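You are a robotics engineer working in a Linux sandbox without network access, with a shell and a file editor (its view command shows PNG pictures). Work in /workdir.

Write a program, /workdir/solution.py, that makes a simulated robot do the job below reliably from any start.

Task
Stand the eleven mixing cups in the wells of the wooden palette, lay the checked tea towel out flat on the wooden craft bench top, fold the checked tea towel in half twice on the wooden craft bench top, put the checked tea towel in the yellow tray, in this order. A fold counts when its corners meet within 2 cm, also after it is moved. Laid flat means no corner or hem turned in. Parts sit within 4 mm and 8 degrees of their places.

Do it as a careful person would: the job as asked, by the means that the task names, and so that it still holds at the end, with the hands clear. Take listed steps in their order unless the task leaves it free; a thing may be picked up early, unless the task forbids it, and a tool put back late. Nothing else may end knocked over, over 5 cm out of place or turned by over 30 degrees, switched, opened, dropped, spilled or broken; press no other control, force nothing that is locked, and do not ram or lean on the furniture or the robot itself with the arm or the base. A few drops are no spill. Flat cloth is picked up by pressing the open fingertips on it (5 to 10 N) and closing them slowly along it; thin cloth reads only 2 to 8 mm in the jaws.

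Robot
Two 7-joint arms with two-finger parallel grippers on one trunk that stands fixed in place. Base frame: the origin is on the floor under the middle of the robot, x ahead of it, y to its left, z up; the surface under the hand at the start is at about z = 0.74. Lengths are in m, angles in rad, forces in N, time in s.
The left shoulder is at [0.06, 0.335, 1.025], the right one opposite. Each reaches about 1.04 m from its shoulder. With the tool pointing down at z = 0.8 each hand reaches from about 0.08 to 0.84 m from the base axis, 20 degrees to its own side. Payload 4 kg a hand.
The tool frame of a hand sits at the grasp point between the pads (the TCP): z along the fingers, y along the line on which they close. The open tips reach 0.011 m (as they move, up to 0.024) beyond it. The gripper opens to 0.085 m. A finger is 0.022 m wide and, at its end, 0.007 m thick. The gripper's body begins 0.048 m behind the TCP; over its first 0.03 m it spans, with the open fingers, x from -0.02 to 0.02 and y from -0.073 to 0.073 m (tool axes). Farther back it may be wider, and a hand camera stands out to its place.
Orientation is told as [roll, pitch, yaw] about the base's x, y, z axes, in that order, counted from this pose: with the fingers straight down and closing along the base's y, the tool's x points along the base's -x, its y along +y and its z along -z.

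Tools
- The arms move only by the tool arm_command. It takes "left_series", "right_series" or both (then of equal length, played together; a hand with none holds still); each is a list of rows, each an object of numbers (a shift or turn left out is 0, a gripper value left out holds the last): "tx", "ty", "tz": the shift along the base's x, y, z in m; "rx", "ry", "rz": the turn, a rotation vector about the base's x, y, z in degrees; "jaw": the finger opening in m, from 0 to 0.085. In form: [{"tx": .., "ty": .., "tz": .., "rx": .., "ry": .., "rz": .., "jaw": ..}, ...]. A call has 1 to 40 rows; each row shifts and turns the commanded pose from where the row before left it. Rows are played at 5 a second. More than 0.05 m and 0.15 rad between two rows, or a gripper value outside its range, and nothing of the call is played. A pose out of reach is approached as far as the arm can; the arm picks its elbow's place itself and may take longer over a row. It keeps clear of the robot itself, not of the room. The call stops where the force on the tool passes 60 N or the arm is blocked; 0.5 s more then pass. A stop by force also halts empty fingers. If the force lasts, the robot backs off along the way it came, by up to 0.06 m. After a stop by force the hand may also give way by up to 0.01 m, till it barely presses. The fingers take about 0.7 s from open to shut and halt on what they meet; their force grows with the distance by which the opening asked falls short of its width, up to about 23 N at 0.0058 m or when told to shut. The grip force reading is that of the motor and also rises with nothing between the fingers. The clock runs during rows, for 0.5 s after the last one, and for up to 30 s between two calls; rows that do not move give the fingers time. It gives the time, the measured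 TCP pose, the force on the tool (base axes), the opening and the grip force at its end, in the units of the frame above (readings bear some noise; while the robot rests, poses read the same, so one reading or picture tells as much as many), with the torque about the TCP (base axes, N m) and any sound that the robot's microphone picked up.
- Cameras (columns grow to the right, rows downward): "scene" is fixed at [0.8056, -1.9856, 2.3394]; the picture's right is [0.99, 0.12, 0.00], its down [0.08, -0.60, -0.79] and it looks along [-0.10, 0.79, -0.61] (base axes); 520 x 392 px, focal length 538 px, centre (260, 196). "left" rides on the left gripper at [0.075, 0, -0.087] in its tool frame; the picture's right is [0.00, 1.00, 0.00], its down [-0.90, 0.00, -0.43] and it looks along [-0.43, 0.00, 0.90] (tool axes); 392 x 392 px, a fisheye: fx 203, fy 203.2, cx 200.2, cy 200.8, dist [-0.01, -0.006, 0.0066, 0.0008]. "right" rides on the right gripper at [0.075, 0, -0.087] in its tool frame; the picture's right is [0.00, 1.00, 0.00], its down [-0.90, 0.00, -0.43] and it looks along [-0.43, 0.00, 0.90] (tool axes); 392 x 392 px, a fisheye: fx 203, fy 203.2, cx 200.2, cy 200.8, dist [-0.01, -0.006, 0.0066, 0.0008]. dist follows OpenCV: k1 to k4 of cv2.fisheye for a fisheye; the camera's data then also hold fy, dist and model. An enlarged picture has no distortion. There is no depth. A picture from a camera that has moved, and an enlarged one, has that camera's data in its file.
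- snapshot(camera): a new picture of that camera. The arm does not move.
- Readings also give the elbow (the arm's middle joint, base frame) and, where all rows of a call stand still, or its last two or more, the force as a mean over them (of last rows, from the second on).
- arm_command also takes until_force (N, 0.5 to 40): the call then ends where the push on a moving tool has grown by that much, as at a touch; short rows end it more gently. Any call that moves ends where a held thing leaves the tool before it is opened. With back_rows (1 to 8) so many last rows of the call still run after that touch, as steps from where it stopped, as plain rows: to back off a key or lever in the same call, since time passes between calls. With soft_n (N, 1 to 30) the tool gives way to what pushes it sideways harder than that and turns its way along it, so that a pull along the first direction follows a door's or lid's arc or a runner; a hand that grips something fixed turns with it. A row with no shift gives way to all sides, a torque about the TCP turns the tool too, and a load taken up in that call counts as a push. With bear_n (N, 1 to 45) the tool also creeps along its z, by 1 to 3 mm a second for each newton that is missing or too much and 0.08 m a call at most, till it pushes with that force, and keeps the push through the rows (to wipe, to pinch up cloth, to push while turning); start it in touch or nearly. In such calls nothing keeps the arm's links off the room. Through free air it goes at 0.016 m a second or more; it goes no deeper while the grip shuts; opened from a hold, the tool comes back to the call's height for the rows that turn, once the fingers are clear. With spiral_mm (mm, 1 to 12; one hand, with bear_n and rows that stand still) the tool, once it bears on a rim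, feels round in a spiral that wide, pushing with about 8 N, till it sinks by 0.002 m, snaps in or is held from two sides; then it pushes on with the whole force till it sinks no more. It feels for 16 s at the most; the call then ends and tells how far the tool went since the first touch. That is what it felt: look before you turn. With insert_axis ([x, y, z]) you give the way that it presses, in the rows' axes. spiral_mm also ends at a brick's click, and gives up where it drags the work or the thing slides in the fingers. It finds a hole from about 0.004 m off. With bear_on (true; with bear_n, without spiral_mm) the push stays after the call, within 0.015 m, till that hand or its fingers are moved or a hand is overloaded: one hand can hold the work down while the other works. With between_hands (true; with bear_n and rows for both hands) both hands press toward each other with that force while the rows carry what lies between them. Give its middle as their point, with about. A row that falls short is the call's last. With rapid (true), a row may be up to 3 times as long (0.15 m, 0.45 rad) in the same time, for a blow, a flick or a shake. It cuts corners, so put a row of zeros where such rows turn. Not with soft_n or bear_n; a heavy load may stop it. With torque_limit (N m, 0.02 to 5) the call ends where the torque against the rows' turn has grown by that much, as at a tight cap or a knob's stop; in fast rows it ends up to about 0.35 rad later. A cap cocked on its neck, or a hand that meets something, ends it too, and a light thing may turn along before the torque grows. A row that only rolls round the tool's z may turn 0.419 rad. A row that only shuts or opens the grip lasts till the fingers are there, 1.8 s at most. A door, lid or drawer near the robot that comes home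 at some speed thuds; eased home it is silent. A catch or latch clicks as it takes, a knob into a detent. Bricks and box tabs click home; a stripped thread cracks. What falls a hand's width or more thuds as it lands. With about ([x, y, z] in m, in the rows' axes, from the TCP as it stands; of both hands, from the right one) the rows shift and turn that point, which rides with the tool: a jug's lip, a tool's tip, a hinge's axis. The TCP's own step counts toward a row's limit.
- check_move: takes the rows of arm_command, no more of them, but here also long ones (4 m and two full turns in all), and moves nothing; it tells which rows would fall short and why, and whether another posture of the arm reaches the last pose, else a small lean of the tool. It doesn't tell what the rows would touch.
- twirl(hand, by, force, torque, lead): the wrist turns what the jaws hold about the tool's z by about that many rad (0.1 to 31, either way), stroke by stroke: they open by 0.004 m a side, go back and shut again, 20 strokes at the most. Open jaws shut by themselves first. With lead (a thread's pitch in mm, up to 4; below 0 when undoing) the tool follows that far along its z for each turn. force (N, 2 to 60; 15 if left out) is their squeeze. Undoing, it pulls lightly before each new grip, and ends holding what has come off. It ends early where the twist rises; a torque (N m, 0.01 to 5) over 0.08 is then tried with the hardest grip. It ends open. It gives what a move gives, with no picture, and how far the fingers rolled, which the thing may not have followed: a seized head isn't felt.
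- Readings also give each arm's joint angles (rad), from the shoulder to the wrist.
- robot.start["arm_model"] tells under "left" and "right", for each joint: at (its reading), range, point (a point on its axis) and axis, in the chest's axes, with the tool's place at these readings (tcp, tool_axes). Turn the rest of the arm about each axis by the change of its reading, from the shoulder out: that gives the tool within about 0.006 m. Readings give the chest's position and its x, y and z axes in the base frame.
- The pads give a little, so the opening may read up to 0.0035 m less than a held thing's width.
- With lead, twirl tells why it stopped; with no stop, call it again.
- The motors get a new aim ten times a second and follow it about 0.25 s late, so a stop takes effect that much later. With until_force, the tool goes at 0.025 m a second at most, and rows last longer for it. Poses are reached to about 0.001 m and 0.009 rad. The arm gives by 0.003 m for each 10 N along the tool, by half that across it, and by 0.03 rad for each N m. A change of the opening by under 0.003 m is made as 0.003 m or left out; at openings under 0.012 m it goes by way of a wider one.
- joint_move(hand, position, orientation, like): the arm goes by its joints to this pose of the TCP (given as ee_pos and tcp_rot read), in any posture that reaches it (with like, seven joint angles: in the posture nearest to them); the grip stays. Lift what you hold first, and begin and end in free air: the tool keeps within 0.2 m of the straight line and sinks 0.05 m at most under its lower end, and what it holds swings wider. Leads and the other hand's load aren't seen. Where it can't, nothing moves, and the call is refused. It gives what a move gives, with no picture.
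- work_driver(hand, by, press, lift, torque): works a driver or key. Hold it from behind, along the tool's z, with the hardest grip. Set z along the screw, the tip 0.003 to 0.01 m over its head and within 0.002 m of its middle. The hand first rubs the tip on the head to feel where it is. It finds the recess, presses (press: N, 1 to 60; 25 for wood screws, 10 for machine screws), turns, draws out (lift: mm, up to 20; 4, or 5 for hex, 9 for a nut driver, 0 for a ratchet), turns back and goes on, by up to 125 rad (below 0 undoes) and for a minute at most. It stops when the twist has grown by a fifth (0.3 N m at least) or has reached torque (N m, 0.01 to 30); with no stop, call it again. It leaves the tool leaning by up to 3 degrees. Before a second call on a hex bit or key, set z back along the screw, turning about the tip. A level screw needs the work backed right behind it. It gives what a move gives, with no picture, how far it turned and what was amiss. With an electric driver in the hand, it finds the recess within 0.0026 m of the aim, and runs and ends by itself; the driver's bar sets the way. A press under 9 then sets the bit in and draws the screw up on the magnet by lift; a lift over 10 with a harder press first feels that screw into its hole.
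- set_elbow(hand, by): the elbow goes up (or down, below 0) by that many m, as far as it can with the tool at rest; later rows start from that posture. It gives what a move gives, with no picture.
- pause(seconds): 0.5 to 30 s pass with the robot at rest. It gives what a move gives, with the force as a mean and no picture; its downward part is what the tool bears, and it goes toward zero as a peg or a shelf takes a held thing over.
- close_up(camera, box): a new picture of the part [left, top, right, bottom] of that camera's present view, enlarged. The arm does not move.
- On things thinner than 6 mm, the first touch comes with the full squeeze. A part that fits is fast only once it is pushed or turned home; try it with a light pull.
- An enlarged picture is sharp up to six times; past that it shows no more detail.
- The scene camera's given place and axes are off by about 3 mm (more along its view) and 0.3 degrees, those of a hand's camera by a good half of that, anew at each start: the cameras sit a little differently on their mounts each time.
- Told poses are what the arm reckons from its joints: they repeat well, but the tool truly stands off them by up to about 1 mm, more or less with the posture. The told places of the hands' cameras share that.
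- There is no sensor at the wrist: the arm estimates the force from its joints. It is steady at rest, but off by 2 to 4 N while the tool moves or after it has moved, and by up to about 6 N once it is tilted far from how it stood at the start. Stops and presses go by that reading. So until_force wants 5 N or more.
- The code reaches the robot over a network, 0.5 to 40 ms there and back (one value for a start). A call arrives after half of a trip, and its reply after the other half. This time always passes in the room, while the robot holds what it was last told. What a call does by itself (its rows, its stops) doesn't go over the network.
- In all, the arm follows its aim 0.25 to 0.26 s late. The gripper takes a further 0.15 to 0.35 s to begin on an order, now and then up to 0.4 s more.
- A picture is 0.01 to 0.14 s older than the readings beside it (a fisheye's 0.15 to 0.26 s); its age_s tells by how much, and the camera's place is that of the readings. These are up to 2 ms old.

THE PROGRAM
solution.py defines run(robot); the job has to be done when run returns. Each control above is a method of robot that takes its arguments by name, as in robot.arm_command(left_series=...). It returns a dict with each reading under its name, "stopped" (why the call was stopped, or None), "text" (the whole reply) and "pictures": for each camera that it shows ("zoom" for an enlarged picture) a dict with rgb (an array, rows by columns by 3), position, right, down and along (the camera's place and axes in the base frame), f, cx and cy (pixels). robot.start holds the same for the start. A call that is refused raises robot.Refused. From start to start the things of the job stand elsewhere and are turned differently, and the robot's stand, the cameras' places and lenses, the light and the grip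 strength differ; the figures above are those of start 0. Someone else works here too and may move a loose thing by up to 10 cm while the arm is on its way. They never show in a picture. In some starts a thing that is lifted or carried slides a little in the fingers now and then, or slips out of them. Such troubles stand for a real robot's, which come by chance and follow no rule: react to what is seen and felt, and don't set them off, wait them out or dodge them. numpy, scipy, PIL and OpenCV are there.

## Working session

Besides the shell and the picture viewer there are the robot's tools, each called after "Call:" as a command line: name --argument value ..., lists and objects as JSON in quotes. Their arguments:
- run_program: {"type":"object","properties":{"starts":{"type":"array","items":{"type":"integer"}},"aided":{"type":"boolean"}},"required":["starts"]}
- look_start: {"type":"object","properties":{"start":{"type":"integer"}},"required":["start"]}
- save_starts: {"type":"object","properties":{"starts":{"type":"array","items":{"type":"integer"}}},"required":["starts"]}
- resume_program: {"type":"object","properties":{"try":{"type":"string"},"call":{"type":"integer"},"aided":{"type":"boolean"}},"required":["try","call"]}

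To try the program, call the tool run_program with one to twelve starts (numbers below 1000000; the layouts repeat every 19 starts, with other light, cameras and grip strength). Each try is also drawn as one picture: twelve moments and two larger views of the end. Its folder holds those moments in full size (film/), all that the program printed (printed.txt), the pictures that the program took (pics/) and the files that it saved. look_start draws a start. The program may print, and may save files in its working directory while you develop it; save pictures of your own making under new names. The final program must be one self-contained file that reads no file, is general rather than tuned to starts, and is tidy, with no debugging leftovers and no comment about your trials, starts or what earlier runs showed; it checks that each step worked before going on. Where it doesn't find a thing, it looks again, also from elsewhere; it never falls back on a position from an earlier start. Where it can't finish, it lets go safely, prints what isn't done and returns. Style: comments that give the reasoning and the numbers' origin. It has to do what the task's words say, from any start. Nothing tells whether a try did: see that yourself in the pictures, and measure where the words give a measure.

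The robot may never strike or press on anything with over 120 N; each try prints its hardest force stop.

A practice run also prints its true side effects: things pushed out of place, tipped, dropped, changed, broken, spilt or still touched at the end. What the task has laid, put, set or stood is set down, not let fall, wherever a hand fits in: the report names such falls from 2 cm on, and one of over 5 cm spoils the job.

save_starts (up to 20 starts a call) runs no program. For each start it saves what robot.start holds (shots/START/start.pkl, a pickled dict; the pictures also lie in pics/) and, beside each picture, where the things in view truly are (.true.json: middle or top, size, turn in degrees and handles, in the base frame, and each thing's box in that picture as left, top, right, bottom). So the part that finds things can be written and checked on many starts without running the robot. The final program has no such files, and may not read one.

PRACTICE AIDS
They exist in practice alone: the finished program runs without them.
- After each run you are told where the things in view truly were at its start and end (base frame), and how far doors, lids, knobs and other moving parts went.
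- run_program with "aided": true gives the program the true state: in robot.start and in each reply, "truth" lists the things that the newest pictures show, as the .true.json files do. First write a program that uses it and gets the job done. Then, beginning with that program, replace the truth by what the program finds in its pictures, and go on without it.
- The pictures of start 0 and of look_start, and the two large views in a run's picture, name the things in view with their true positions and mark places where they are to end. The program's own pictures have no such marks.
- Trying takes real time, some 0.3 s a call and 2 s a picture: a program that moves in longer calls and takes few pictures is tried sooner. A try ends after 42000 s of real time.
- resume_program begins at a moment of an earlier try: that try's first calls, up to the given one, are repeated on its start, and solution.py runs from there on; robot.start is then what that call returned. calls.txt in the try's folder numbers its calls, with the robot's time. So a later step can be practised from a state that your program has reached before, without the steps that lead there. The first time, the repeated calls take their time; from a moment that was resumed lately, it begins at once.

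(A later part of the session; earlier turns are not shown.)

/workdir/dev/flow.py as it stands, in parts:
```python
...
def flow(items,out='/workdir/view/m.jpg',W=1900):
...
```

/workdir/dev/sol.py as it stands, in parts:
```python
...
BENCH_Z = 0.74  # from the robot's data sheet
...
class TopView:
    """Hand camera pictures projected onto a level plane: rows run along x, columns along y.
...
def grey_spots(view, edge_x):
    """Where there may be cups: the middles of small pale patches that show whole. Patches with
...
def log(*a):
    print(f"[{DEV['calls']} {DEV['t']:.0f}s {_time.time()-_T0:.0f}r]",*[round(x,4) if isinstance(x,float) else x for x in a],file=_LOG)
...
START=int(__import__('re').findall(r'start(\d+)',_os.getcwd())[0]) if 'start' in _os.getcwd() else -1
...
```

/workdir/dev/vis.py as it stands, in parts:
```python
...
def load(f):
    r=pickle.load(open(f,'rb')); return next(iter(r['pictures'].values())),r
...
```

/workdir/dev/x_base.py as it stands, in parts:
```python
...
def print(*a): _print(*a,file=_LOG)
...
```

View /workdir/view/m.jpg

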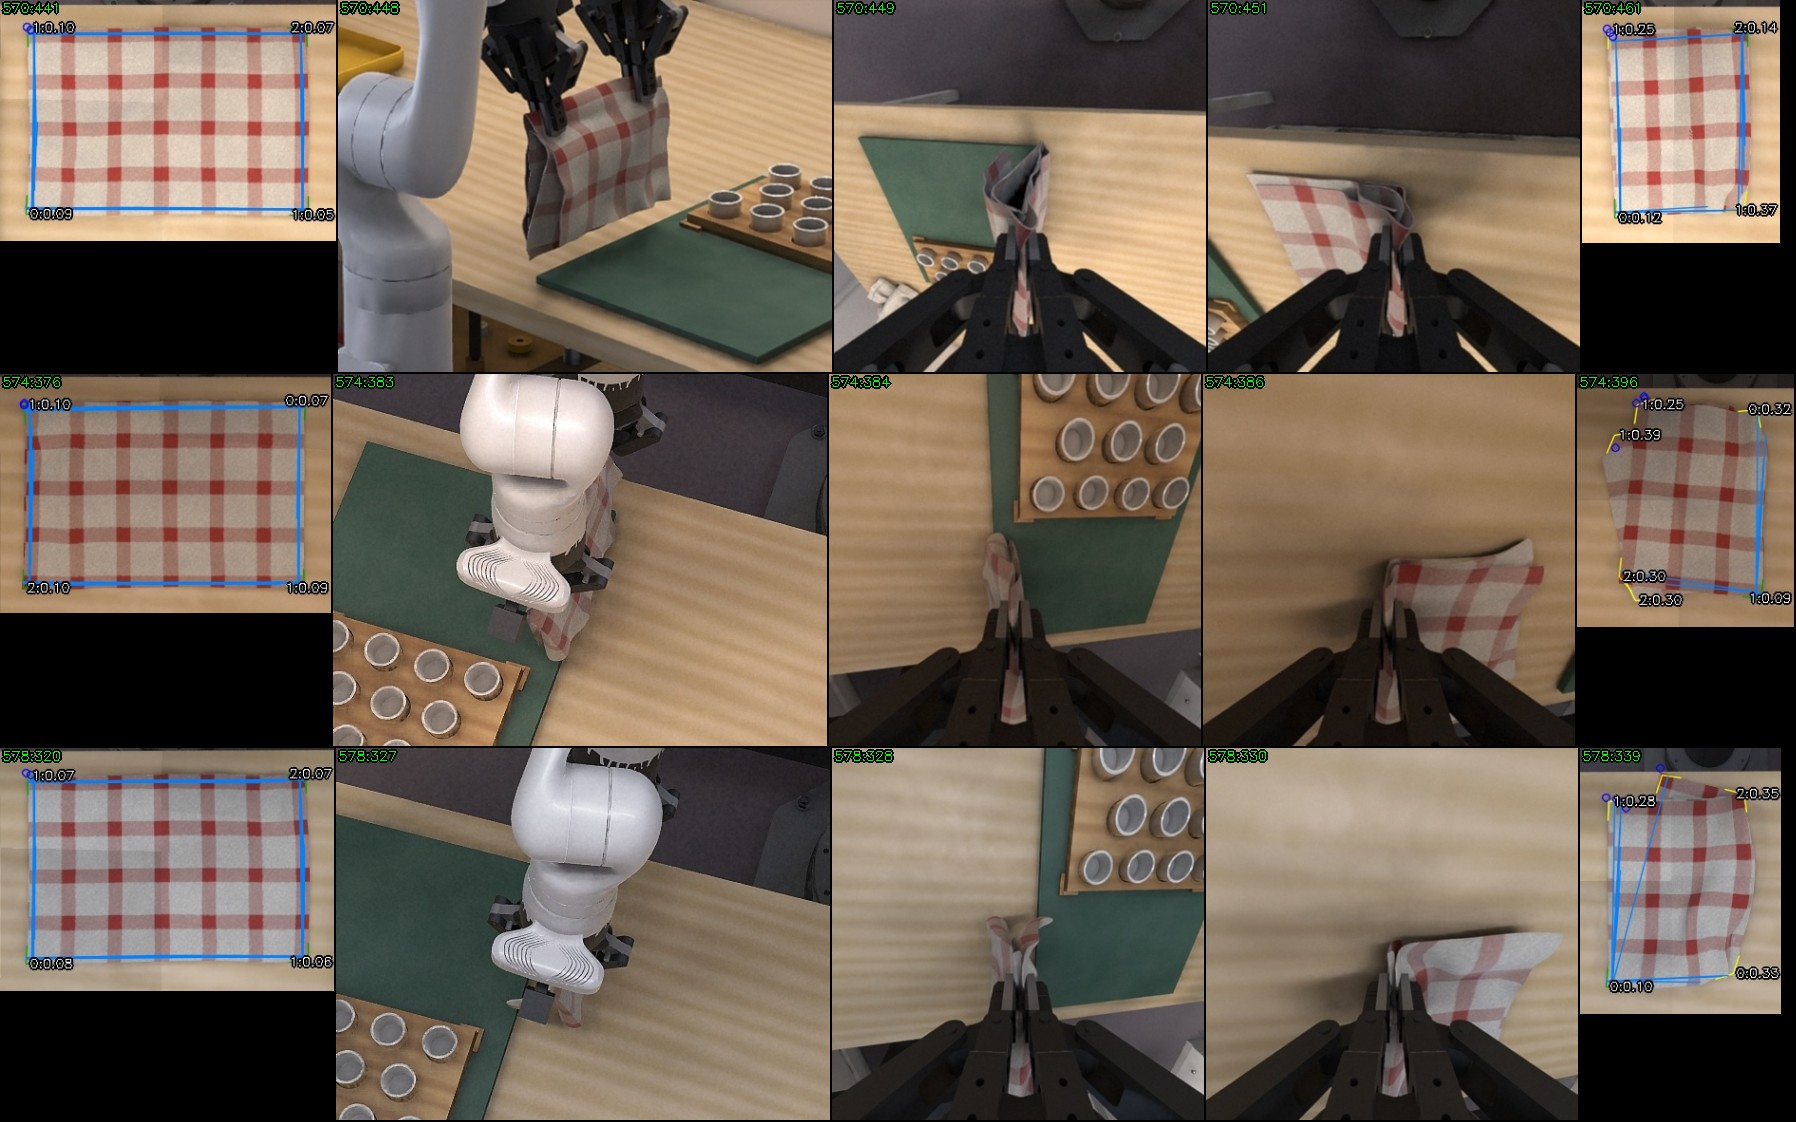

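```bash
cd /workdir; cat > dev/pick.sh <<'EOF'
# sh dev/pick.sh RUN START FROM TO [pattern]
ls /workdir/runs/$1_start$2/v*${5}*.jpg | awk -F_ -v a=$3 -v b=$4 '{n=$NF+0; if(n>=a&&n<=b)print}'
EOF
python3 dev/flow.py 0.75 $(sh dev/pick.sh 026 581 290 510 towel) / $(sh dev/pick.sh 026 576 250 380 towel); grep -h "VARIANT lay\|== by\|FLAT" runs/026_start{570,574,578,581}/log.txt | cut -c1-100
```

```text
(1234, 1817, 3)
[382 500s 2878r]   VARIANT lay 0
[393 512s 2987r] == by hem 0.302 -1 [(0.04, 0.049), (0.04, 0.049)]
[398 526s 3088r]   VARIANT lay 3
[422 555s 3265r] FLAT
[286 371s 2194r]   VARIANT lay 0
[297 383s 2348r] == by hem 0.3 -1 [(0.055, 0.0), (0.04, 0.049)]
[303 401s 2683r]   VARIANT lay 2
[327 425s 2931r] == by hem 0.257 1 [(0.04, 0.049), (0.04, 0.049)]
[332 443s 3041r]   VARIANT lay 3
[357 472s 3218r] FLAT
[261 321s 1754r]   VARIANT lay 3
[273 336s 2093r] == by hem 0.355 -1 [(0.04, 0.049), (0.04, 0.049)]
[278 351s 2302r]   VARIANT lay 2
[301 377s 2569r] FLAT
[322 434s 2599r]   VARIANT lay 0
[333 447s 2846r] == by hem 0.297 -1 [(0.055, 0.0), (0.04, 0.049)]
[339 464s 3012r]   VARIANT lay 2
[363 491s 3166r] == by hem 0.349 1 [(0.04, 0.049), (0.04, 0.049)]
[368 507s 3284r]   VARIANT lay 0
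[405 546s 3455r] == by hem 0.357 -1 [(0.04, 0.049), (0.04, 0.049)]
[410 561s 3590r]   VARIANT lay 0
[447 600s 3917r] == by hem 0.356 -1 [(0.04, 0.049), (0.04, 0.049)]
[452 616s 4087r]   VARIANT lay 3
[491 659s 4344r] == by hem 0.354 -1 [(0.04, 0.049), (0.04, 0.049)]
[496 675s 4427r]   VARIANT lay 2
```

View /workdir/view/m.jpg

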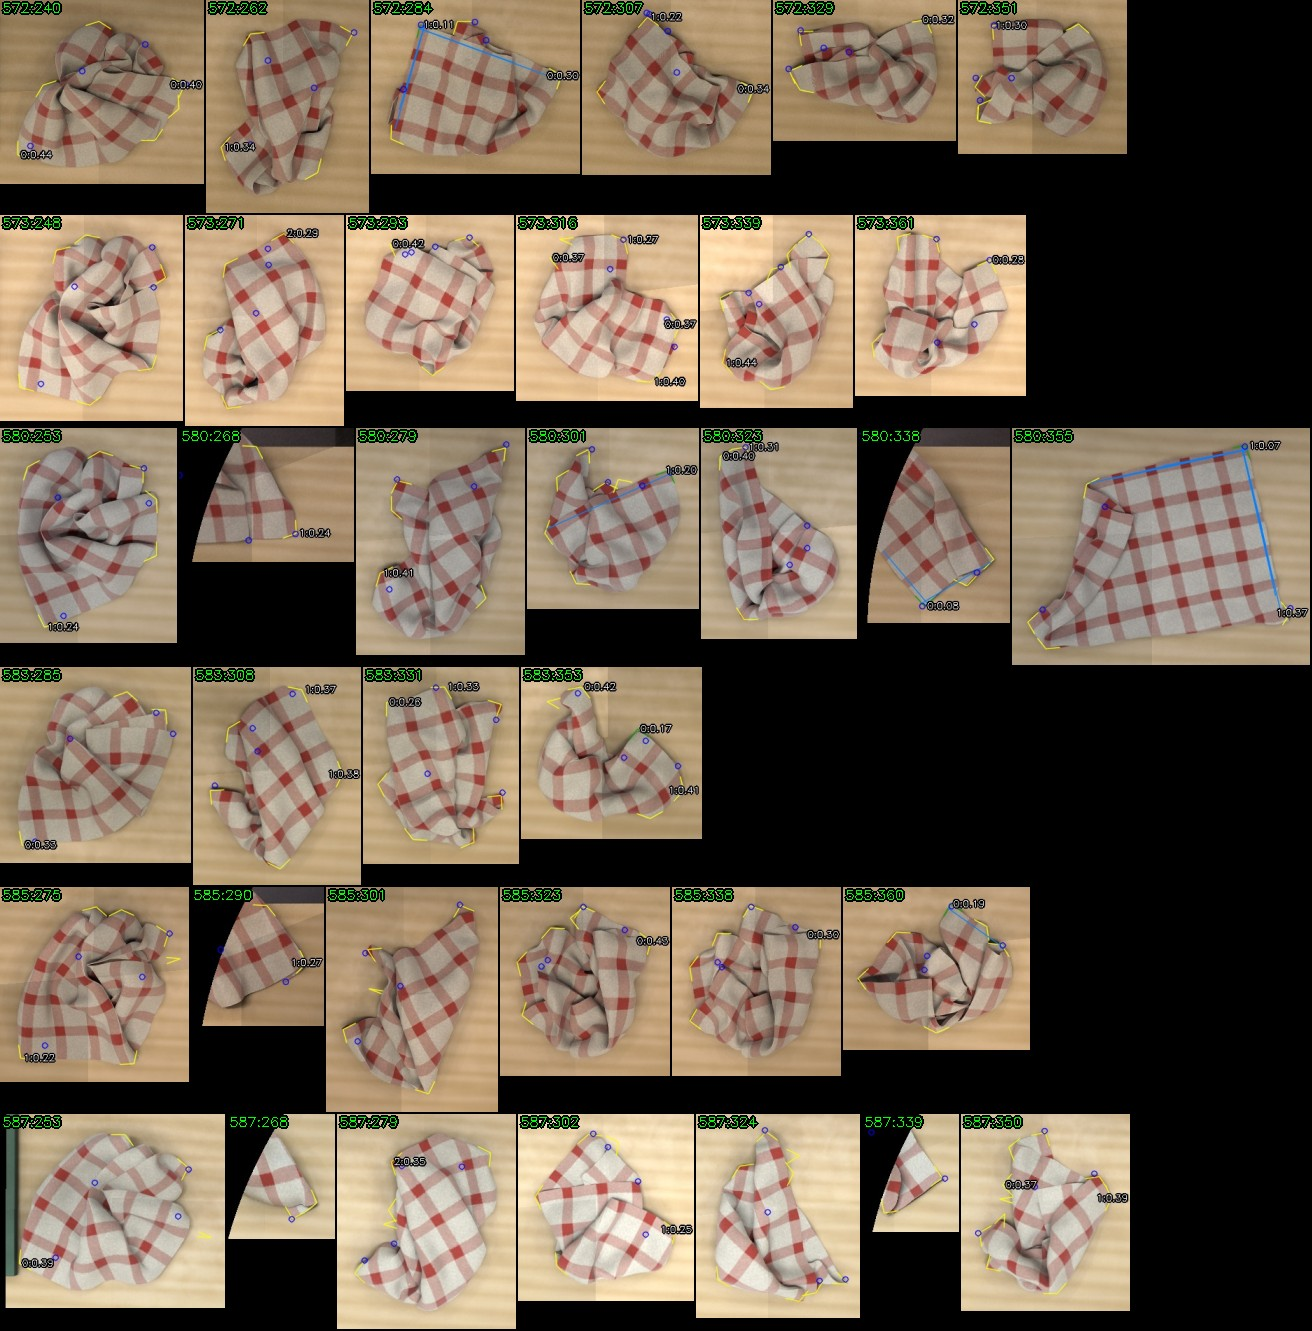

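```bash
cd /workdir; python3 - <<'EOF'
import glob,numpy as np,re
for d in sorted(glob.glob('/workdir/runs/026_*')):
    o=[]
    for l in open(d+'/log.txt'):
        if 'TRUE hang' in l:
            C=np.array(eval(l[l.index('[['):l.index(']]')+2])); o.append(np.round(0.74+0.518-C[:,2],2).tolist())
    print(d[-3:],o)
EOF
python3 dev/flow.py 0.7 $(for s in 572 573 580 583 585 587; do sh dev/pick.sh 026 $s 230 372 towel | head -7; echo /; done)
```

```text
570 [[0.2, 0.29, 0.21, 0.11]]
572 [[0.19, 0.23, 0.16, 0.05], [0.1, 0.16, 0.18, 0.21], [0.1, 0.07, 0.04, 0.08], [0.11, 0.05, 0.04, 0.06], [0.14, 0.05, 0.02, 0.05]]
573 [[0.2, 0.21, 0.15, 0.13], [0.13, 0.13, 0.15, 0.16], [0.01, 0.04, 0.15, 0.19], [0.11, 0.07, 0.19, 0.11], [0.04, 0.01, 0.14, 0.14]]
574 [[0.22, 0.27, 0.21, 0.11]]
576 [[0.39, 0.18, 0.03, 0.3], [0.33, 0.13, 0.07, 0.25], [0.28, 0.12, 0.08, 0.21]]
578 [[0.23, 0.29, 0.22, 0.12], [0.17, 0.1, 0.11, 0.1], [0.1, 0.01, 0.01, -0.0]]
580 [[0.21, 0.28, 0.23, 0.1], [0.11, 0.1, 0.1, 0.21], [0.03, 0.06, 0.06, 0.22], [0.11, 0.34, 0.32, 0.07], [0.39, 0.17, 0.02, 0.33]]
581 [[0.23, 0.29, 0.2, 0.12]]
583 [[0.2, 0.25, 0.2, 0.12], [0.07, 0.12, 0.22, 0.2], [0.12, 0.12, 0.08, 0.11], [0.11, 0.08, 0.05, 0.05], [0.1, 0.14, 0.11, 0.1]]
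585 [[0.22, 0.28, 0.22, 0.14], [0.11, 0.16, 0.23, 0.21], [0.04, 0.1, 0.11, 0.12], [-0.0, 0.21, 0.18, 0.06], [0.12, 0.06, 0.03, 0.02], [0.18, 0.1, 0.05, -0.02]]
587 [[0.22, 0.25, 0.17, 0.12], [0.12, 0.1, 0.17, 0.19], [0.04, 0.09, 0.06, 0.19], [0.11, 0.24, 0.12, 0.08], [0.06, 0.14, 0.02, 0.08], [0.07, 0.02, -0.01, 0.11]]
588 []
(1331, 1312, 3)
```

View /workdir/view/m.jpg

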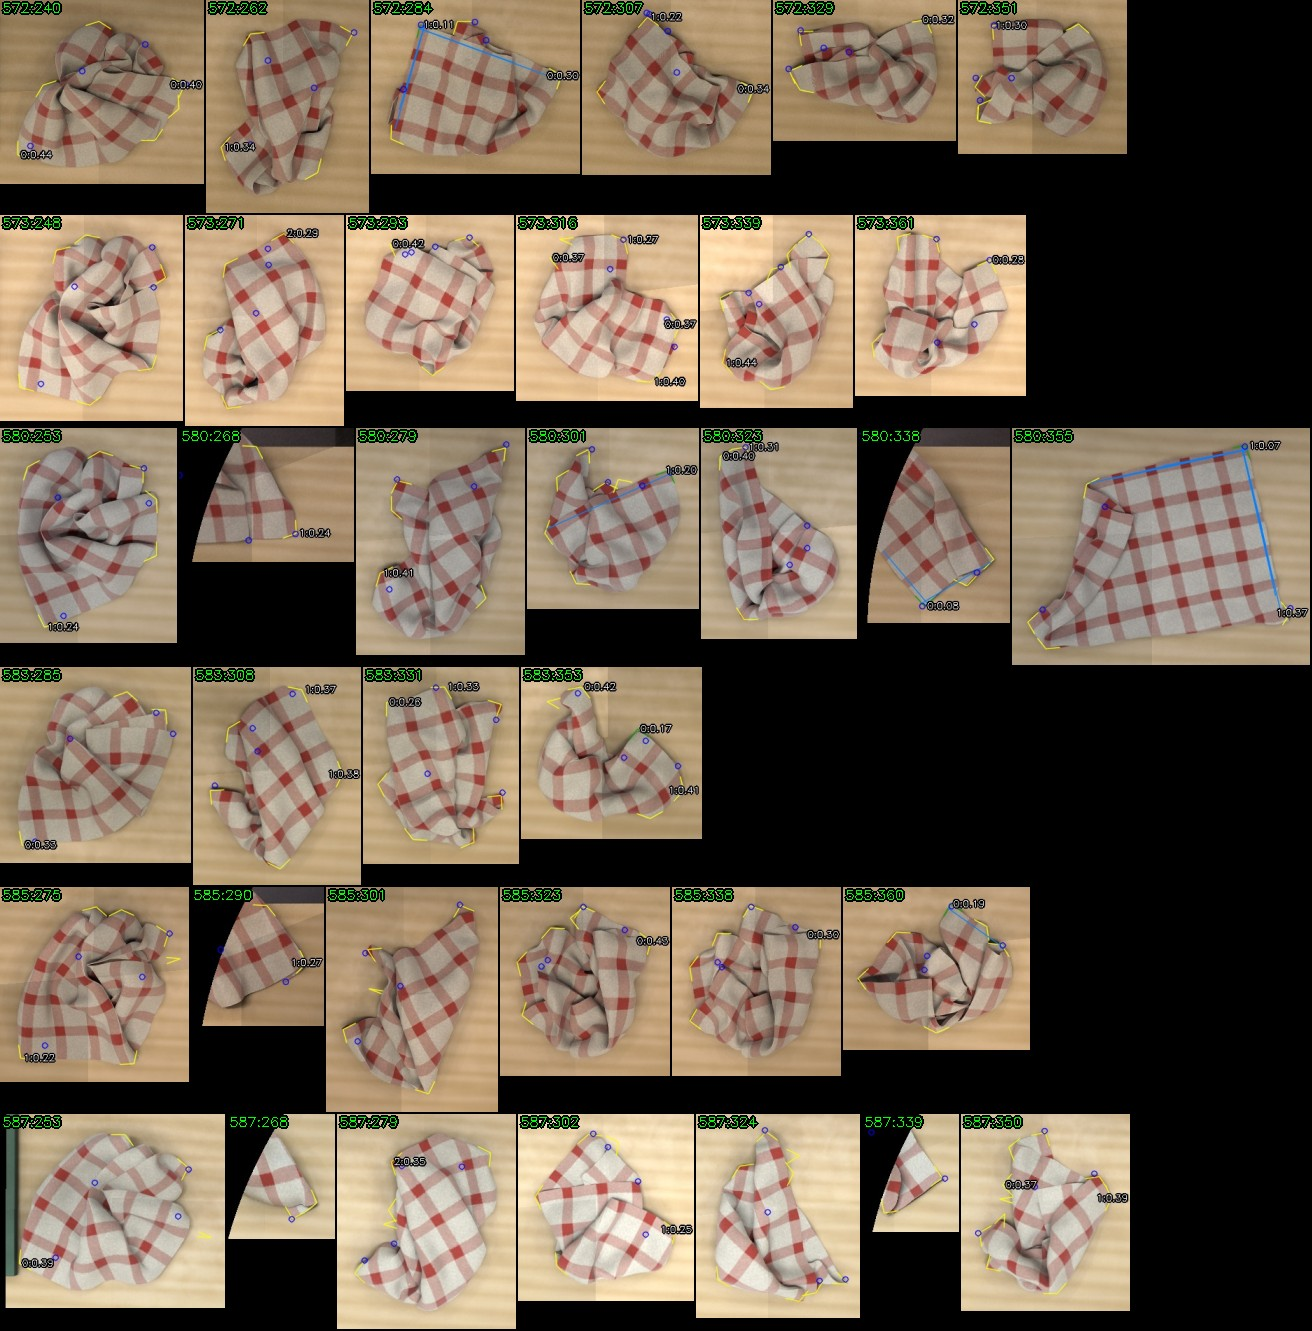

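```bash
cd /workdir; sed -n '/^\[349/,$p' runs/026_start581/log.txt | grep "TRUE\|pinched\|==" | cut -c1-190 | head -24; grep -n "def on_tip" -A14 /tmp/src_016/p7*; grep -n "def take_heap" -A28 /tmp/src_016/p8*; echo; sed -n '/^\[17[5-9]/,/^\[192/p' runs/026_start588/log.txt | cut -c1-260 | tail -12; grep "fit \[ 0.2[3-7]" runs/026_start588/log.txt | cut -c1-200 | head -12
```

```text
[349 476s 3104r]   TRUE  [[0.36, -0.283, 0.741], [0.352, 0.093, 0.761], [0.516, 0.123, 0.741], [0.59, -0.264, 0.741]] 0.7 0.774
[350 476s 3106r] == smooth 8.0 [ 0.1601 -0.038 ]
[362 491s 3165r]   TRUE  [[0.384, -0.294, 0.741], [0.414, 0.096, 0.747], [0.68, 0.089, 0.741], [0.676, -0.303, 0.741]] 0.95 0.763
[363 491s 3166r] == by hem 0.349 1 [(0.04, 0.049), (0.04, 0.049)]
[366 501s 3211r] pinched [('left', array([0.6544, 0.0647]), 0.0039, array([ 5.2, -0.4,  9.8]), 0.7659), ('right', array([ 0.6494, -0.2882]), 0.0035, array([2.1, 1. , 7.6]), 0.7658)]
[369 513s 3326r]   TRUE laid [[0.447, -0.307, 0.741], [0.448, 0.085, 0.749], [0.71, 0.084, 0.741], [0.694, -0.291, 0.741]] 0.93 0.763
[378 520s 3350r]   TRUE  [[0.447, -0.307, 0.741], [0.448, 0.085, 0.749], [0.732, 0.085, 0.741], [0.717, -0.289, 0.741]] 0.96 0.752
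[379 520s 3352r] == smooth 8.0 [-0.0636 -0.0029]
[391 532s 3405r]   TRUE  [[0.385, -0.308, 0.741], [0.385, 0.084, 0.748], [0.678, 0.087, 0.741], [0.662, -0.293, 0.741]] 0.98 0.748
[392 532s 3407r] == smooth 8.0 [-0.06   -0.0005]
[404 546s 3454r]   TRUE  [[0.327, -0.307, 0.741], [0.326, 0.084, 0.748], [0.619, 0.088, 0.741], [0.603, -0.292, 0.741]] 1.0 0.748
[405 546s 3455r] == by hem 0.357 -1 [(0.04, 0.049), (0.04, 0.049)]
[408 556s 3505r] pinched [('left', array([0.3556, 0.0688]), 0.0023, array([-3.7, -2.8,  8.5]), 0.7657), ('right', array([ 0.3566, -0.2922]), 0.0023, array([-3.3,  2. ,  9.9]), 0.7655)]
[411 566s 3684r]   TRUE laid [[0.349, -0.306, 0.741], [0.349, 0.082, 0.741], [0.612, 0.093, 0.741], [0.598, -0.289, 0.741]] 0.92 0.762
[420 574s 3731r]   TRUE  [[0.33, -0.303, 0.741], [0.327, 0.082, 0.741], [0.611, 0.093, 0.741], [0.598, -0.289, 0.741]] 0.95 0.755
[421 574s 3734r] == smooth 7.5 [0.064 0.   ]
[433 586s 3820r]   TRUE  [[0.381, -0.301, 0.741], [0.383, 0.092, 0.741], [0.676, 0.094, 0.741], [0.657, -0.288, 0.741]] 1.0 0.748
[434 586s 3822r] == smooth 8.0 [-0.06   -0.0051]
[446 600s 3915r]   TRUE  [[0.322, -0.307, 0.741], [0.322, 0.084, 0.741], [0.616, 0.09, 0.741], [0.6, -0.293, 0.741]] 0.99 0.749
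[447 600s 3917r] == by hem 0.356 -1 [(0.04, 0.049), (0.04, 0.049)]
[450 610s 4003r] pinched [('left', array([0.3537, 0.0684]), 0.0023, array([-2.3, -0.3,  9.5]), 0.7657), ('right', array([ 0.353 , -0.2911]), 0.0027, array([-2.9,  1. , 12.4]), 0.7656)]
[453 621s 4161r]   TRUE laid [[0.356, -0.306, 0.741], [0.356, 0.08, 0.741], [0.594, 0.091, 0.741], [0.576, -0.29, 0.741]] 0.84 0.759
[463 630s 4231r]   TRUE  [[0.323, -0.304, 0.741], [0.338, 0.08, 0.743], [0.595, 0.091, 0.741], [0.576, -0.29, 0.741]] 0.9 0.765
[464 630s 4233r] == smooth 7.5 [0.08 0.  ]
62:    def on_tip(cls, hand, corner):
63-        """Crosswise, where the tip is wide enough for both fingers. This crumples it, but
64-        takes hold of any number of layers."""
65-        return cls(hand, corner.point + 0.04 * corner.inward, corner.inward, np.zeros(2), 0.055)
66-
67-    @classmethod
68-    def on_corner(cls, hand, corner):
69-        if not corner.real:
70-            return cls.on_tip(hand, corner)
71-        along, across = corner.hems
72-        return cls.on_hem(hand, corner.point + CORNER_INSET * along, along, corner.point + across,
73-                          PLEAT_OPENING, HEM_FLAP)
74-
75-    def fingers(self):
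76-        """Where the two open tips come down."""
102:def take_heap(hands, view, skip):
103-    """By the tip that most likely is a corner, or after a failure by the next best."""
104-    def jut(corner):
105-        return np.linalg.norm(corner.point - view.centre) - 0.15 * corner.misfit
106-
107-    log('== unravel')  # DEV
108-    options = [(hand, corner) for corner in sorted(view.corners, key=jut, reverse=True)
109-               for hand in (HANDS if corner.point[1] > view.centre[1] else HANDS[::-1])]
110-    take_tip(hands, options[2 * skip:] + options)
111-
112-
113-def unravel(hands):
114-    """Make the towel in one hand show a hem. Its lowest point is a corner, and stretched
115-    between the hand and that corner it drops two more corners, with their hems."""
116-    (first,) = hands.held
117-    start, end = hands.trail(first)
118-    trailing = hands.look(start + 0.35 * (end - start), 0.33).corners
119-    trailing.sort(key=lambda corner: corner.point @ unit(end - start) - 0.05 * corner.real)
120-    take_tip(hands, [(OTHER[first], corner) for corner in trailing[:2]])
121-    hands.track = hands.lane.middle[1]
122-    hands.lay(1, hands.stretch(1), TOWEL_WIDTH, hands.lane.middle[0] + 0.13)
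123-
124-
125-def recover(hands, keep):
126-    """After a failed step, free the hands; with `keep`, one that has a good hold keeps it."""
127-    for hand in sorted(hands.held, key=hands.arms.opening):
128-        if hands.arms.opening(hand) < 0.0013 or len(hands.held) == 2:
129-            hands.let_go([hand])
130-    for hand in list(hands.held):

[815 947s 3765r]     fit [ 0.685 -0.648] Cup(centre=array([ 0.6684, -0.6547,  0.76  ]), tilt=97.42640095032469, towards=-143.43680275918956) 0.57
[816 947s 3770r]     fit [ 0.685 -0.593] Cup(centre=array([ 0.6853, -0.6019,  0.7544]), tilt=100.72823847124943, towards=-138.8029890611591) 0.46
[817 947s 3776r]     fit [ 0.685 -0.621] Cup(centre=array([ 0.6859, -0.6399,  0.7581]), tilt=84.06835704765565, towards=39.75185156684534) 0.37
[818 947s 3783r]     fit [ 0.658 -0.648] Cup(centre=array([ 0.6708, -0.6556,  0.7569]), tilt=96.9368802244827, towards=-143.26844280737046) 0.58
[819 947s 3790r]     fit [ 0.685 -0.674] Cup(centre=array([ 0.6705, -0.6555,  0.7571]), tilt=96.77236943952617, towards=-143.99338952122034) 0.6
[820 947s 3797r]     fit [ 0.66 -0.6 ] Cup(centre=array([ 0.6789, -0.5983,  0.7584]), tilt=100.86889006275543, towards=-136.63826561739043) 0.39
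[821 947s 3803r]     fit [ 0.685 -0.566] Cup(centre=array([ 0.7012, -0.5744,  0.7594]), tilt=98.708155090161, towards=15.712980043507303) 0.29
[821 947s 3803r] survey 12 10
[824 964s 3819r]     fit [ 0.234 -0.399] Cup(centre=array([ 0.2308, -0.3879,  0.7559]), tilt=85.42993773528131, towards=-5.5950843332536575) 0.0
[824 964s 3819r] TROUBLE a cup is no longer where it was seen
[825 966s 3825r] STOP only 10 cups are seen in their wells
[825 966s 3825r] JOB END
[45 48s 159r]     fit [ 0.263 -0.052] Cup(centre=array([ 0.247 , -0.068 ,  0.7599]), tilt=32.75060273379411, towards=-91.43199227502697) 0.39
[52 55s 180r]     fit [ 0.24  -0.437] Cup(centre=array([ 0.2328, -0.4265,  0.7563]), tilt=88.93376341819516, towards=2.5056424423506862) 0.6
[219 260s 991r]     fit [ 0.242 -0.437] Cup(centre=array([ 0.2333, -0.4249,  0.7542]), tilt=93.01810673210034, towards=1.9906747334573833) 0.61
[228 274s 1053r]     fit [ 0.233 -0.425] Cup(centre=array([ 0.2167, -0.4334,  0.7624]), tilt=79.50208280712927, towards=-67.75658192975538) 0.71
[264 313s 1217r]     fit [ 0.243 -0.437] Cup(centre=array([ 0.2368, -0.4289,  0.7654]), tilt=94.5251874249091, towards=2.6928840584969636) 0.64
[265 313s 1225r]     fit [ 0.239 -0.396] Cup(centre=array([ 0.2344, -0.4001,  0.7584]), tilt=90.27992632782339, towards=-87.30318827263754) 0.75
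[275 331s 1292r]     fit [ 0.237 -0.429] Cup(centre=array([ 0.2162, -0.432 ,  0.7628]), tilt=49.90632672637366, towards=-33.134581341405784) 0.39
[283 340s 1338r]     fit [ 0.243 -0.416] Cup(centre=array([ 0.2275, -0.3989,  0.7564]), tilt=87.28030875225876, towards=-166.81378679510172) 0.0
[303 353s 1406r]     fit [ 0.243 -0.437] Cup(centre=array([ 0.2339, -0.4266,  0.759 ]), tilt=92.6038352762622, towards=-0.9013866075057797) 0.63
[304 353s 1414r]     fit [ 0.238 -0.396] Cup(centre=array([ 0.2337, -0.3998,  0.7571]), tilt=90.717282906392, towards=-85.20541486057398) 0.75
[330 387s 1532r]     fit [ 0.234 -0.427] Cup(centre=array([ 0.2147, -0.4379,  0.7623]), tilt=84.71187917674142, towards=-75.03320655411437) 0.73
[336 397s 1561r]     fit [ 0.23  -0.456] Cup(centre=array([ 0.2123, -0.4494,  0.761 ]), tilt=26.051595647163683, towards=-179.3149903589687) 0.7
```

```bash
cd /workdir; cat src/p4*
```

```text
# ----------------------------------------------------------------------------------------
# Seeing the palette and the cups. All sizes were measured in top views.
# ----------------------------------------------------------------------------------------

PALETTE_SIZE, PALETTE_Z = (0.21, 0.148), BOARD_Z + 0.014
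WELL_RADIUS, WELL_FLOOR_Z = 0.017, PALETTE_Z - 0.009
# Three staggered rows, along the palette's long and short side.
WELLS = np.array([(0.052 * (i - (count - 1) / 2), 0.048 * row)
                  for row, count in ((-1, 4), (0, 3), (1, 4)) for i in range(count)])
CUP_HEIGHT, RIM_RADIUS, MOUTH_RADIUS, BASE_RADIUS, CHAMFER = 0.026, 0.017, 0.01475, 0.0155, 0.002
CIRCLE = direction(np.arange(0, 360, 7.5)).T
GREY = 0.1  # a cup's colour lies within 0.04 of grey, the wood's and the board's 0.2 from it


@dataclass
class Cup:
    centre: np.ndarray
    tilt: float = 0.0     # 0 standing, 90 lying, 180 upside down
    towards: float = 0.0  # the bearing of its mouth

    @classmethod
    def resting(cls, xy, support_z, tilt=0.0, towards=0.0):
        cup = cls(at_height(xy, support_z), tilt, towards)
        cup.centre[2] += cup.height_above_support
        return cup

    @property
    def axis(self):
        up, level = direction(self.tilt)
        return at_height(level * direction(self.towards), up)

    @property
    def height_above_support(self):
        """Of its centre."""
        up, level = np.abs(direction(self.tilt))
        return CUP_HEIGHT / 2 * up + BASE_RADIUS * level

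    def ring(self, radius, height):
        """A circle round its axis, at this height above its base."""
        level = at_height(direction(self.towards + 90), 0.0)
        return (self.centre + (height - CUP_HEIGHT / 2) * self.axis
                + radius * CIRCLE @ [np.cross(level, self.axis), level])


class CupPicture:
    """A close-up in which a cup is known by its edges. Its colours tell little: it is glossy,
    and mirrors the board or the wood."""

    def __init__(self, picture, near):
        self.picture = picture
        self.scale = picture["f"] / camera_coordinates(picture, near)[2]  # pixels a metre
        redness, yellowness, brightness = colours(picture["rgb"], picture["cast"], self.scale / 4000)
        self.layers = np.dstack([2 * redness, 2 * yellowness, brightness])

    def steps_across(self, points, gap, shifts):
        """The change of colour from inside to outside, all round the outline of these points."""
        hull = cv2.convexHull(np.float32(project(self.picture, points)))[:, 0]
        hull = np.vstack([hull, hull[:1]])
        passed = np.cumsum([0, *np.linalg.norm(np.diff(hull, axis=0), axis=1)])
        marks = np.linspace(0, passed[-1], 81)
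        marks = np.transpose([np.interp(marks, passed, coordinate) for coordinate in hull.T])
        outward = np.diff(marks, axis=0)[:, ::-1] * [1, -1] * (gap * self.scale * 80 / passed[-1])
        middles = (marks[1:] + marks[:-1]) / 2 + shifts[:, None]
        inner, outer = (cv2.remap(self.layers, np.float32(middles + step), None, cv2.INTER_LINEAR,
                                  borderMode=cv2.BORDER_REPLICATE) for step in (-outward, outward))
        return outer - inner

    def likeness(self, cup, gap, shifts=((0.0, 0.0, 0.0),)):
        """For each shift of the cup, the part of its outline that shows. If its mouth faces the
        camera, a bright rim adds to that, and the lack of one counts against it."""
        shifts = project(self.picture, cup.centre + shifts) - project(self.picture, cup.centre)
        body = np.vstack([cup.ring(RIM_RADIUS, CUP_HEIGHT), cup.ring(BASE_RADIUS, CHAMFER),
                          cup.ring(BASE_RADIUS - CHAMFER, 0.0)])
        outline = np.tanh(np.linalg.norm(self.steps_across(body, gap, shifts), axis=-1) / 0.35)
        mouth = cup.ring(MOUTH_RADIUS, CUP_HEIGHT)
        facing = unit(self.picture["position"] - mouth.mean(axis=0)) @ cup.axis
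        rim = np.tanh(self.steps_across(mouth, gap, shifts)[..., 2] / 0.25) - 0.25
        return outline.mean(axis=1) + np.clip(3 * facing, 0, 1) * rim.mean(axis=1)

    def is_grey(self, cup):
        pixels = np.float32([project(self.picture, cup.ring(0.006, CUP_HEIGHT - 0.006))])
        colour = np.median(cv2.remap(self.layers, pixels, None, cv2.INTER_LINEAR)[0], axis=0)
        return np.linalg.norm(colour[:2] / 2) < GREY

    def best_match(self, guesses):
        """The cup that best fits the picture within 18 mm of one of these, and its likeness."""
        def posed(fit):
            return Cup(fit[:3], min(np.linalg.norm(fit[3:]), 180), bearing(fit[3:]))

        steps = np.arange(-0.018, 0.019, 0.0015)
        shifts = at_height(list(itertools.product(steps, steps)), 0.0)
        rough = []
        for cup in guesses:
            scores = self.likeness(cup, 0.0012, shifts)
            rough.append((scores.max(), *cup.centre + shifts[scores.argmax()],
                          *cup.tilt * direction(cup.towards)))
        matches = []
        for fit in np.array(sorted(rough)[-5:])[:, 1:]:
            for gap in (0.001, 0.0004):
                fit = climb(lambda fit, gap=gap: self.likeness(posed(fit), gap)[0], fit,
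                            gap * np.array([1, 1, 3, 6000, 6000]))
            cup = posed(fit)
            matches.append((cup, self.likeness(cup, 0.0006)[0] * self.is_grey(cup)))
        return max(matches, key=lambda match: match[1])

    def cup_near(self, xy, support_z):
        """The cup near a point, however it stands or lies; None if there is none. A real one has
        a likeness of 0.8 or more, and of 1.2 or more if its mouth shows."""
        guesses = [Cup.resting(xy, support_z, tilt, towards)
                   for tilt, step in ((0, 360), (30, 30), (88, 15), (180, 360))
                   for towards in range(0, 360, step)]
        cup, likeness = self.best_match(guesses[:1])
        if likeness < 1.2 or cup.tilt > 10:
            cup, likeness = self.best_match(guesses)
        log('    fit', np.round(xy, 3), cup, round(likeness, 2))  # DEV
        return cup if likeness > 0.6 else None


def well_centres(palette):
    return palette.centre + WELLS @ palette.axes


def fit_wells(eyes, guess, heading):
    """The palette's pose from the shaded edges of its empty wells, and by how much the camera
    is lower than told, which makes them look too large."""
    eyes.arms.move({"right": viewing_pose("right", guess.centre, 0.22, heading)}, rapid=True)
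    low, high = guess.centre - 0.11, guess.centre + 0.11
    pictures = [eyes.snapshot("right"), *eyes.tiles("right", low, high, PALETTE_Z)]
    view = TopView(pictures, low, high, PALETTE_Z, 0.0005)
    shade = cv2.GaussianBlur(view.brightness, (0, 0), 0.0006 / view.cell)
    empty = WELLS[view.sample(view.yellowness, well_centres(guess)) > GREY]
    if not empty.size:
        return guess, 0.0

    def contrast(fit, gap):
        centres = fit[:2] + fit[3] * empty @ Rectangle(fit[:2], fit[2], PALETTE_SIZE).axes
        inner, outer = (view.sample(shade, centres[:, None] + (fit[3] * WELL_RADIUS + d) * CIRCLE)
                        for d in (-gap, gap))
        return np.tanh((outer - inner) / 0.15).mean()

    fit = np.array([*guess.centre, guess.angle, 1.0])
    for gap in (0.005, 0.001):
        fit = climb(lambda fit, gap=gap: contrast(fit, gap), fit, [gap, gap, 400 * gap, 5 * gap])
    log('wells', len(empty), fit, contrast(fit, 0.001))  # DEV
    if contrast(fit, 0.001) < 0.4:
        raise Trouble("the palette's wells were not found")
    return Rectangle(fit[:2], fit[2], PALETTE_SIZE), (view.eye[2] - PALETTE_Z) * (1 - 1 / fit[3])


def palette_on(board, view):
    """Roughly: the largest patch of wood on the green board."""
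    wood = (board.outside(view.xy) < -0.006) & (view.redness > 0.09) & (view.yellowness > 0.12)
    patch = largest_part(closed(opened(wood, 0.003 / view.cell), 0.02 / view.cell))
    if view.area(patch) < 0.5 * np.prod(PALETTE_SIZE):
        raise Trouble("the palette was not found")
    return Rectangle.around(view.at_level(view.outline(patch), PALETTE_Z))


def calibrate(eyes, guess):
    """Find how the right camera sits on its mount, which may be off by more than a cup's
    1.5 mm of play in its well, and return the palette's pose. Seen from opposite headings, the
    palette is displaced by that error in opposite ways."""
    (first, second), lower = zip(*(fit_wells(eyes, guess, heading) for heading in (90, -90)))
    error = at_height((second.centre - first.centre) / 2, np.mean(lower))
    eyes.mount_error["right"] += error @ tool_axes(eyes.arms.pose("right"))
    log('mount error', eyes.mount_error["right"])  # DEV
    return Rectangle((first.centre + second.centre) / 2, (first.angle + second.angle) / 2,
                     PALETTE_SIZE)


def grey_spots(view, edge_x):
    """Where there may be cups: the middles of small pale patches that show whole. Patches with
    red in them belong to the towel, and the floor is darker than a cup that hangs over it."""
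    bright = view.brightness > np.median(view.brightness[view.seen]) - 0.4
    pale = view.seen & (view.yellowness < GREY) & (view.redness > -GREY)
    pale &= view.xy[..., 0] > edge_x - 0.025 * bright
    labels, count = ndimage.label(opened(pale, 0.0045 / view.cell))
    cut_off = set(labels[ndimage.binary_dilation(~view.seen, iterations=2)])
    spots = []
    for patch in (labels == label for label in range(1, count + 1) if label not in cut_off):
        if view.area(patch) < 0.006 and view.redness[patch].max() < 0.3:
            depth = ndimage.distance_transform_edt(patch) * view.cell
            while depth.max() > 0.0055:
                spots.append(view.xy.reshape(-1, 2)[depth.argmax()])
                depth[np.linalg.norm(view.xy - spots[-1], axis=-1) < 0.028] = 0
    return [view.at_level(spot, BOARD_Z + CUP_HEIGHT / 2) for spot in spots]
```

```bash
cd /workdir; ls runs/026_start588/*survey* | head -5; grep -h "cast" runs/026_start*/log.txt | grep right | cut -c1-80 | tr '\n' ' '; cat > dev/t_sv.py <<'EOF'
import sys,pickle,glob; sys.path.insert(0,'/workdir/dev')
from sol import *; from flow import flow
items=[]
for f in sys.argv[1:]:
    d=pickle.load(open(f,'rb')); p=d['pictures'][0]; spot=np.array(p['position'][:2])
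    v=TopView([p],spot-0.35,spot+0.35,BENCH_Z,0.0015); im=v.rgb[...,::-1].copy()
    for s in grey_spots(v,d['edge_x']): cv2.circle(im,tuple(int(x) for x in ((s-v.low)/v.cell)[::-1]),4,(0,0,255),1)
    r=int((d['edge_x']-v.low[0])/v.cell); im[max(r,0),::4]=(255,0,0)
    y=cv2.applyColorMap(np.uint8(np.clip((v.yellowness+0.1)/0.4,0,1)*255),cv2.COLORMAP_JET)
    items+=[im,y]
flow(items)
EOF
python3 dev/t_sv.py $(ls runs/026_start588/*survey* | sed -n '1p;2p;3p;5p')
```

```text
runs/026_start588/d001_survey.pkl
runs/026_start588/d012_survey.pkl
runs/026_start588/d014_survey.pkl
runs/026_start588/d015_survey.pkl
runs/026_start588/d044_survey.pkl
[3 9s 24r] cast right [0.0681 0.0577] [3 9s 26r] cast right [0.0776 0.1289] [3 9s 25r] cast right [0.0727 0.0691] [3 9s 28r] cast right [0.1112 0.1061] [3 9s 25r] cast right [0.0982 0.1277] [3 9s 24r] cast right [ 0.0038 -0.0089] [3 9s 24r] cast right [0.0166 0.0207] [3 9s 23r] cast right [0.0698 0.0468] [3 9s 26r] cast right [0.0407 0.0797] [3 10s 29r] cast right [0.077  0.0893] [3 9s 25r] cast right [0.0073 0.0451] [3 9s 25r] cast right [0.036  0.0048] (938, 1876, 3)
```

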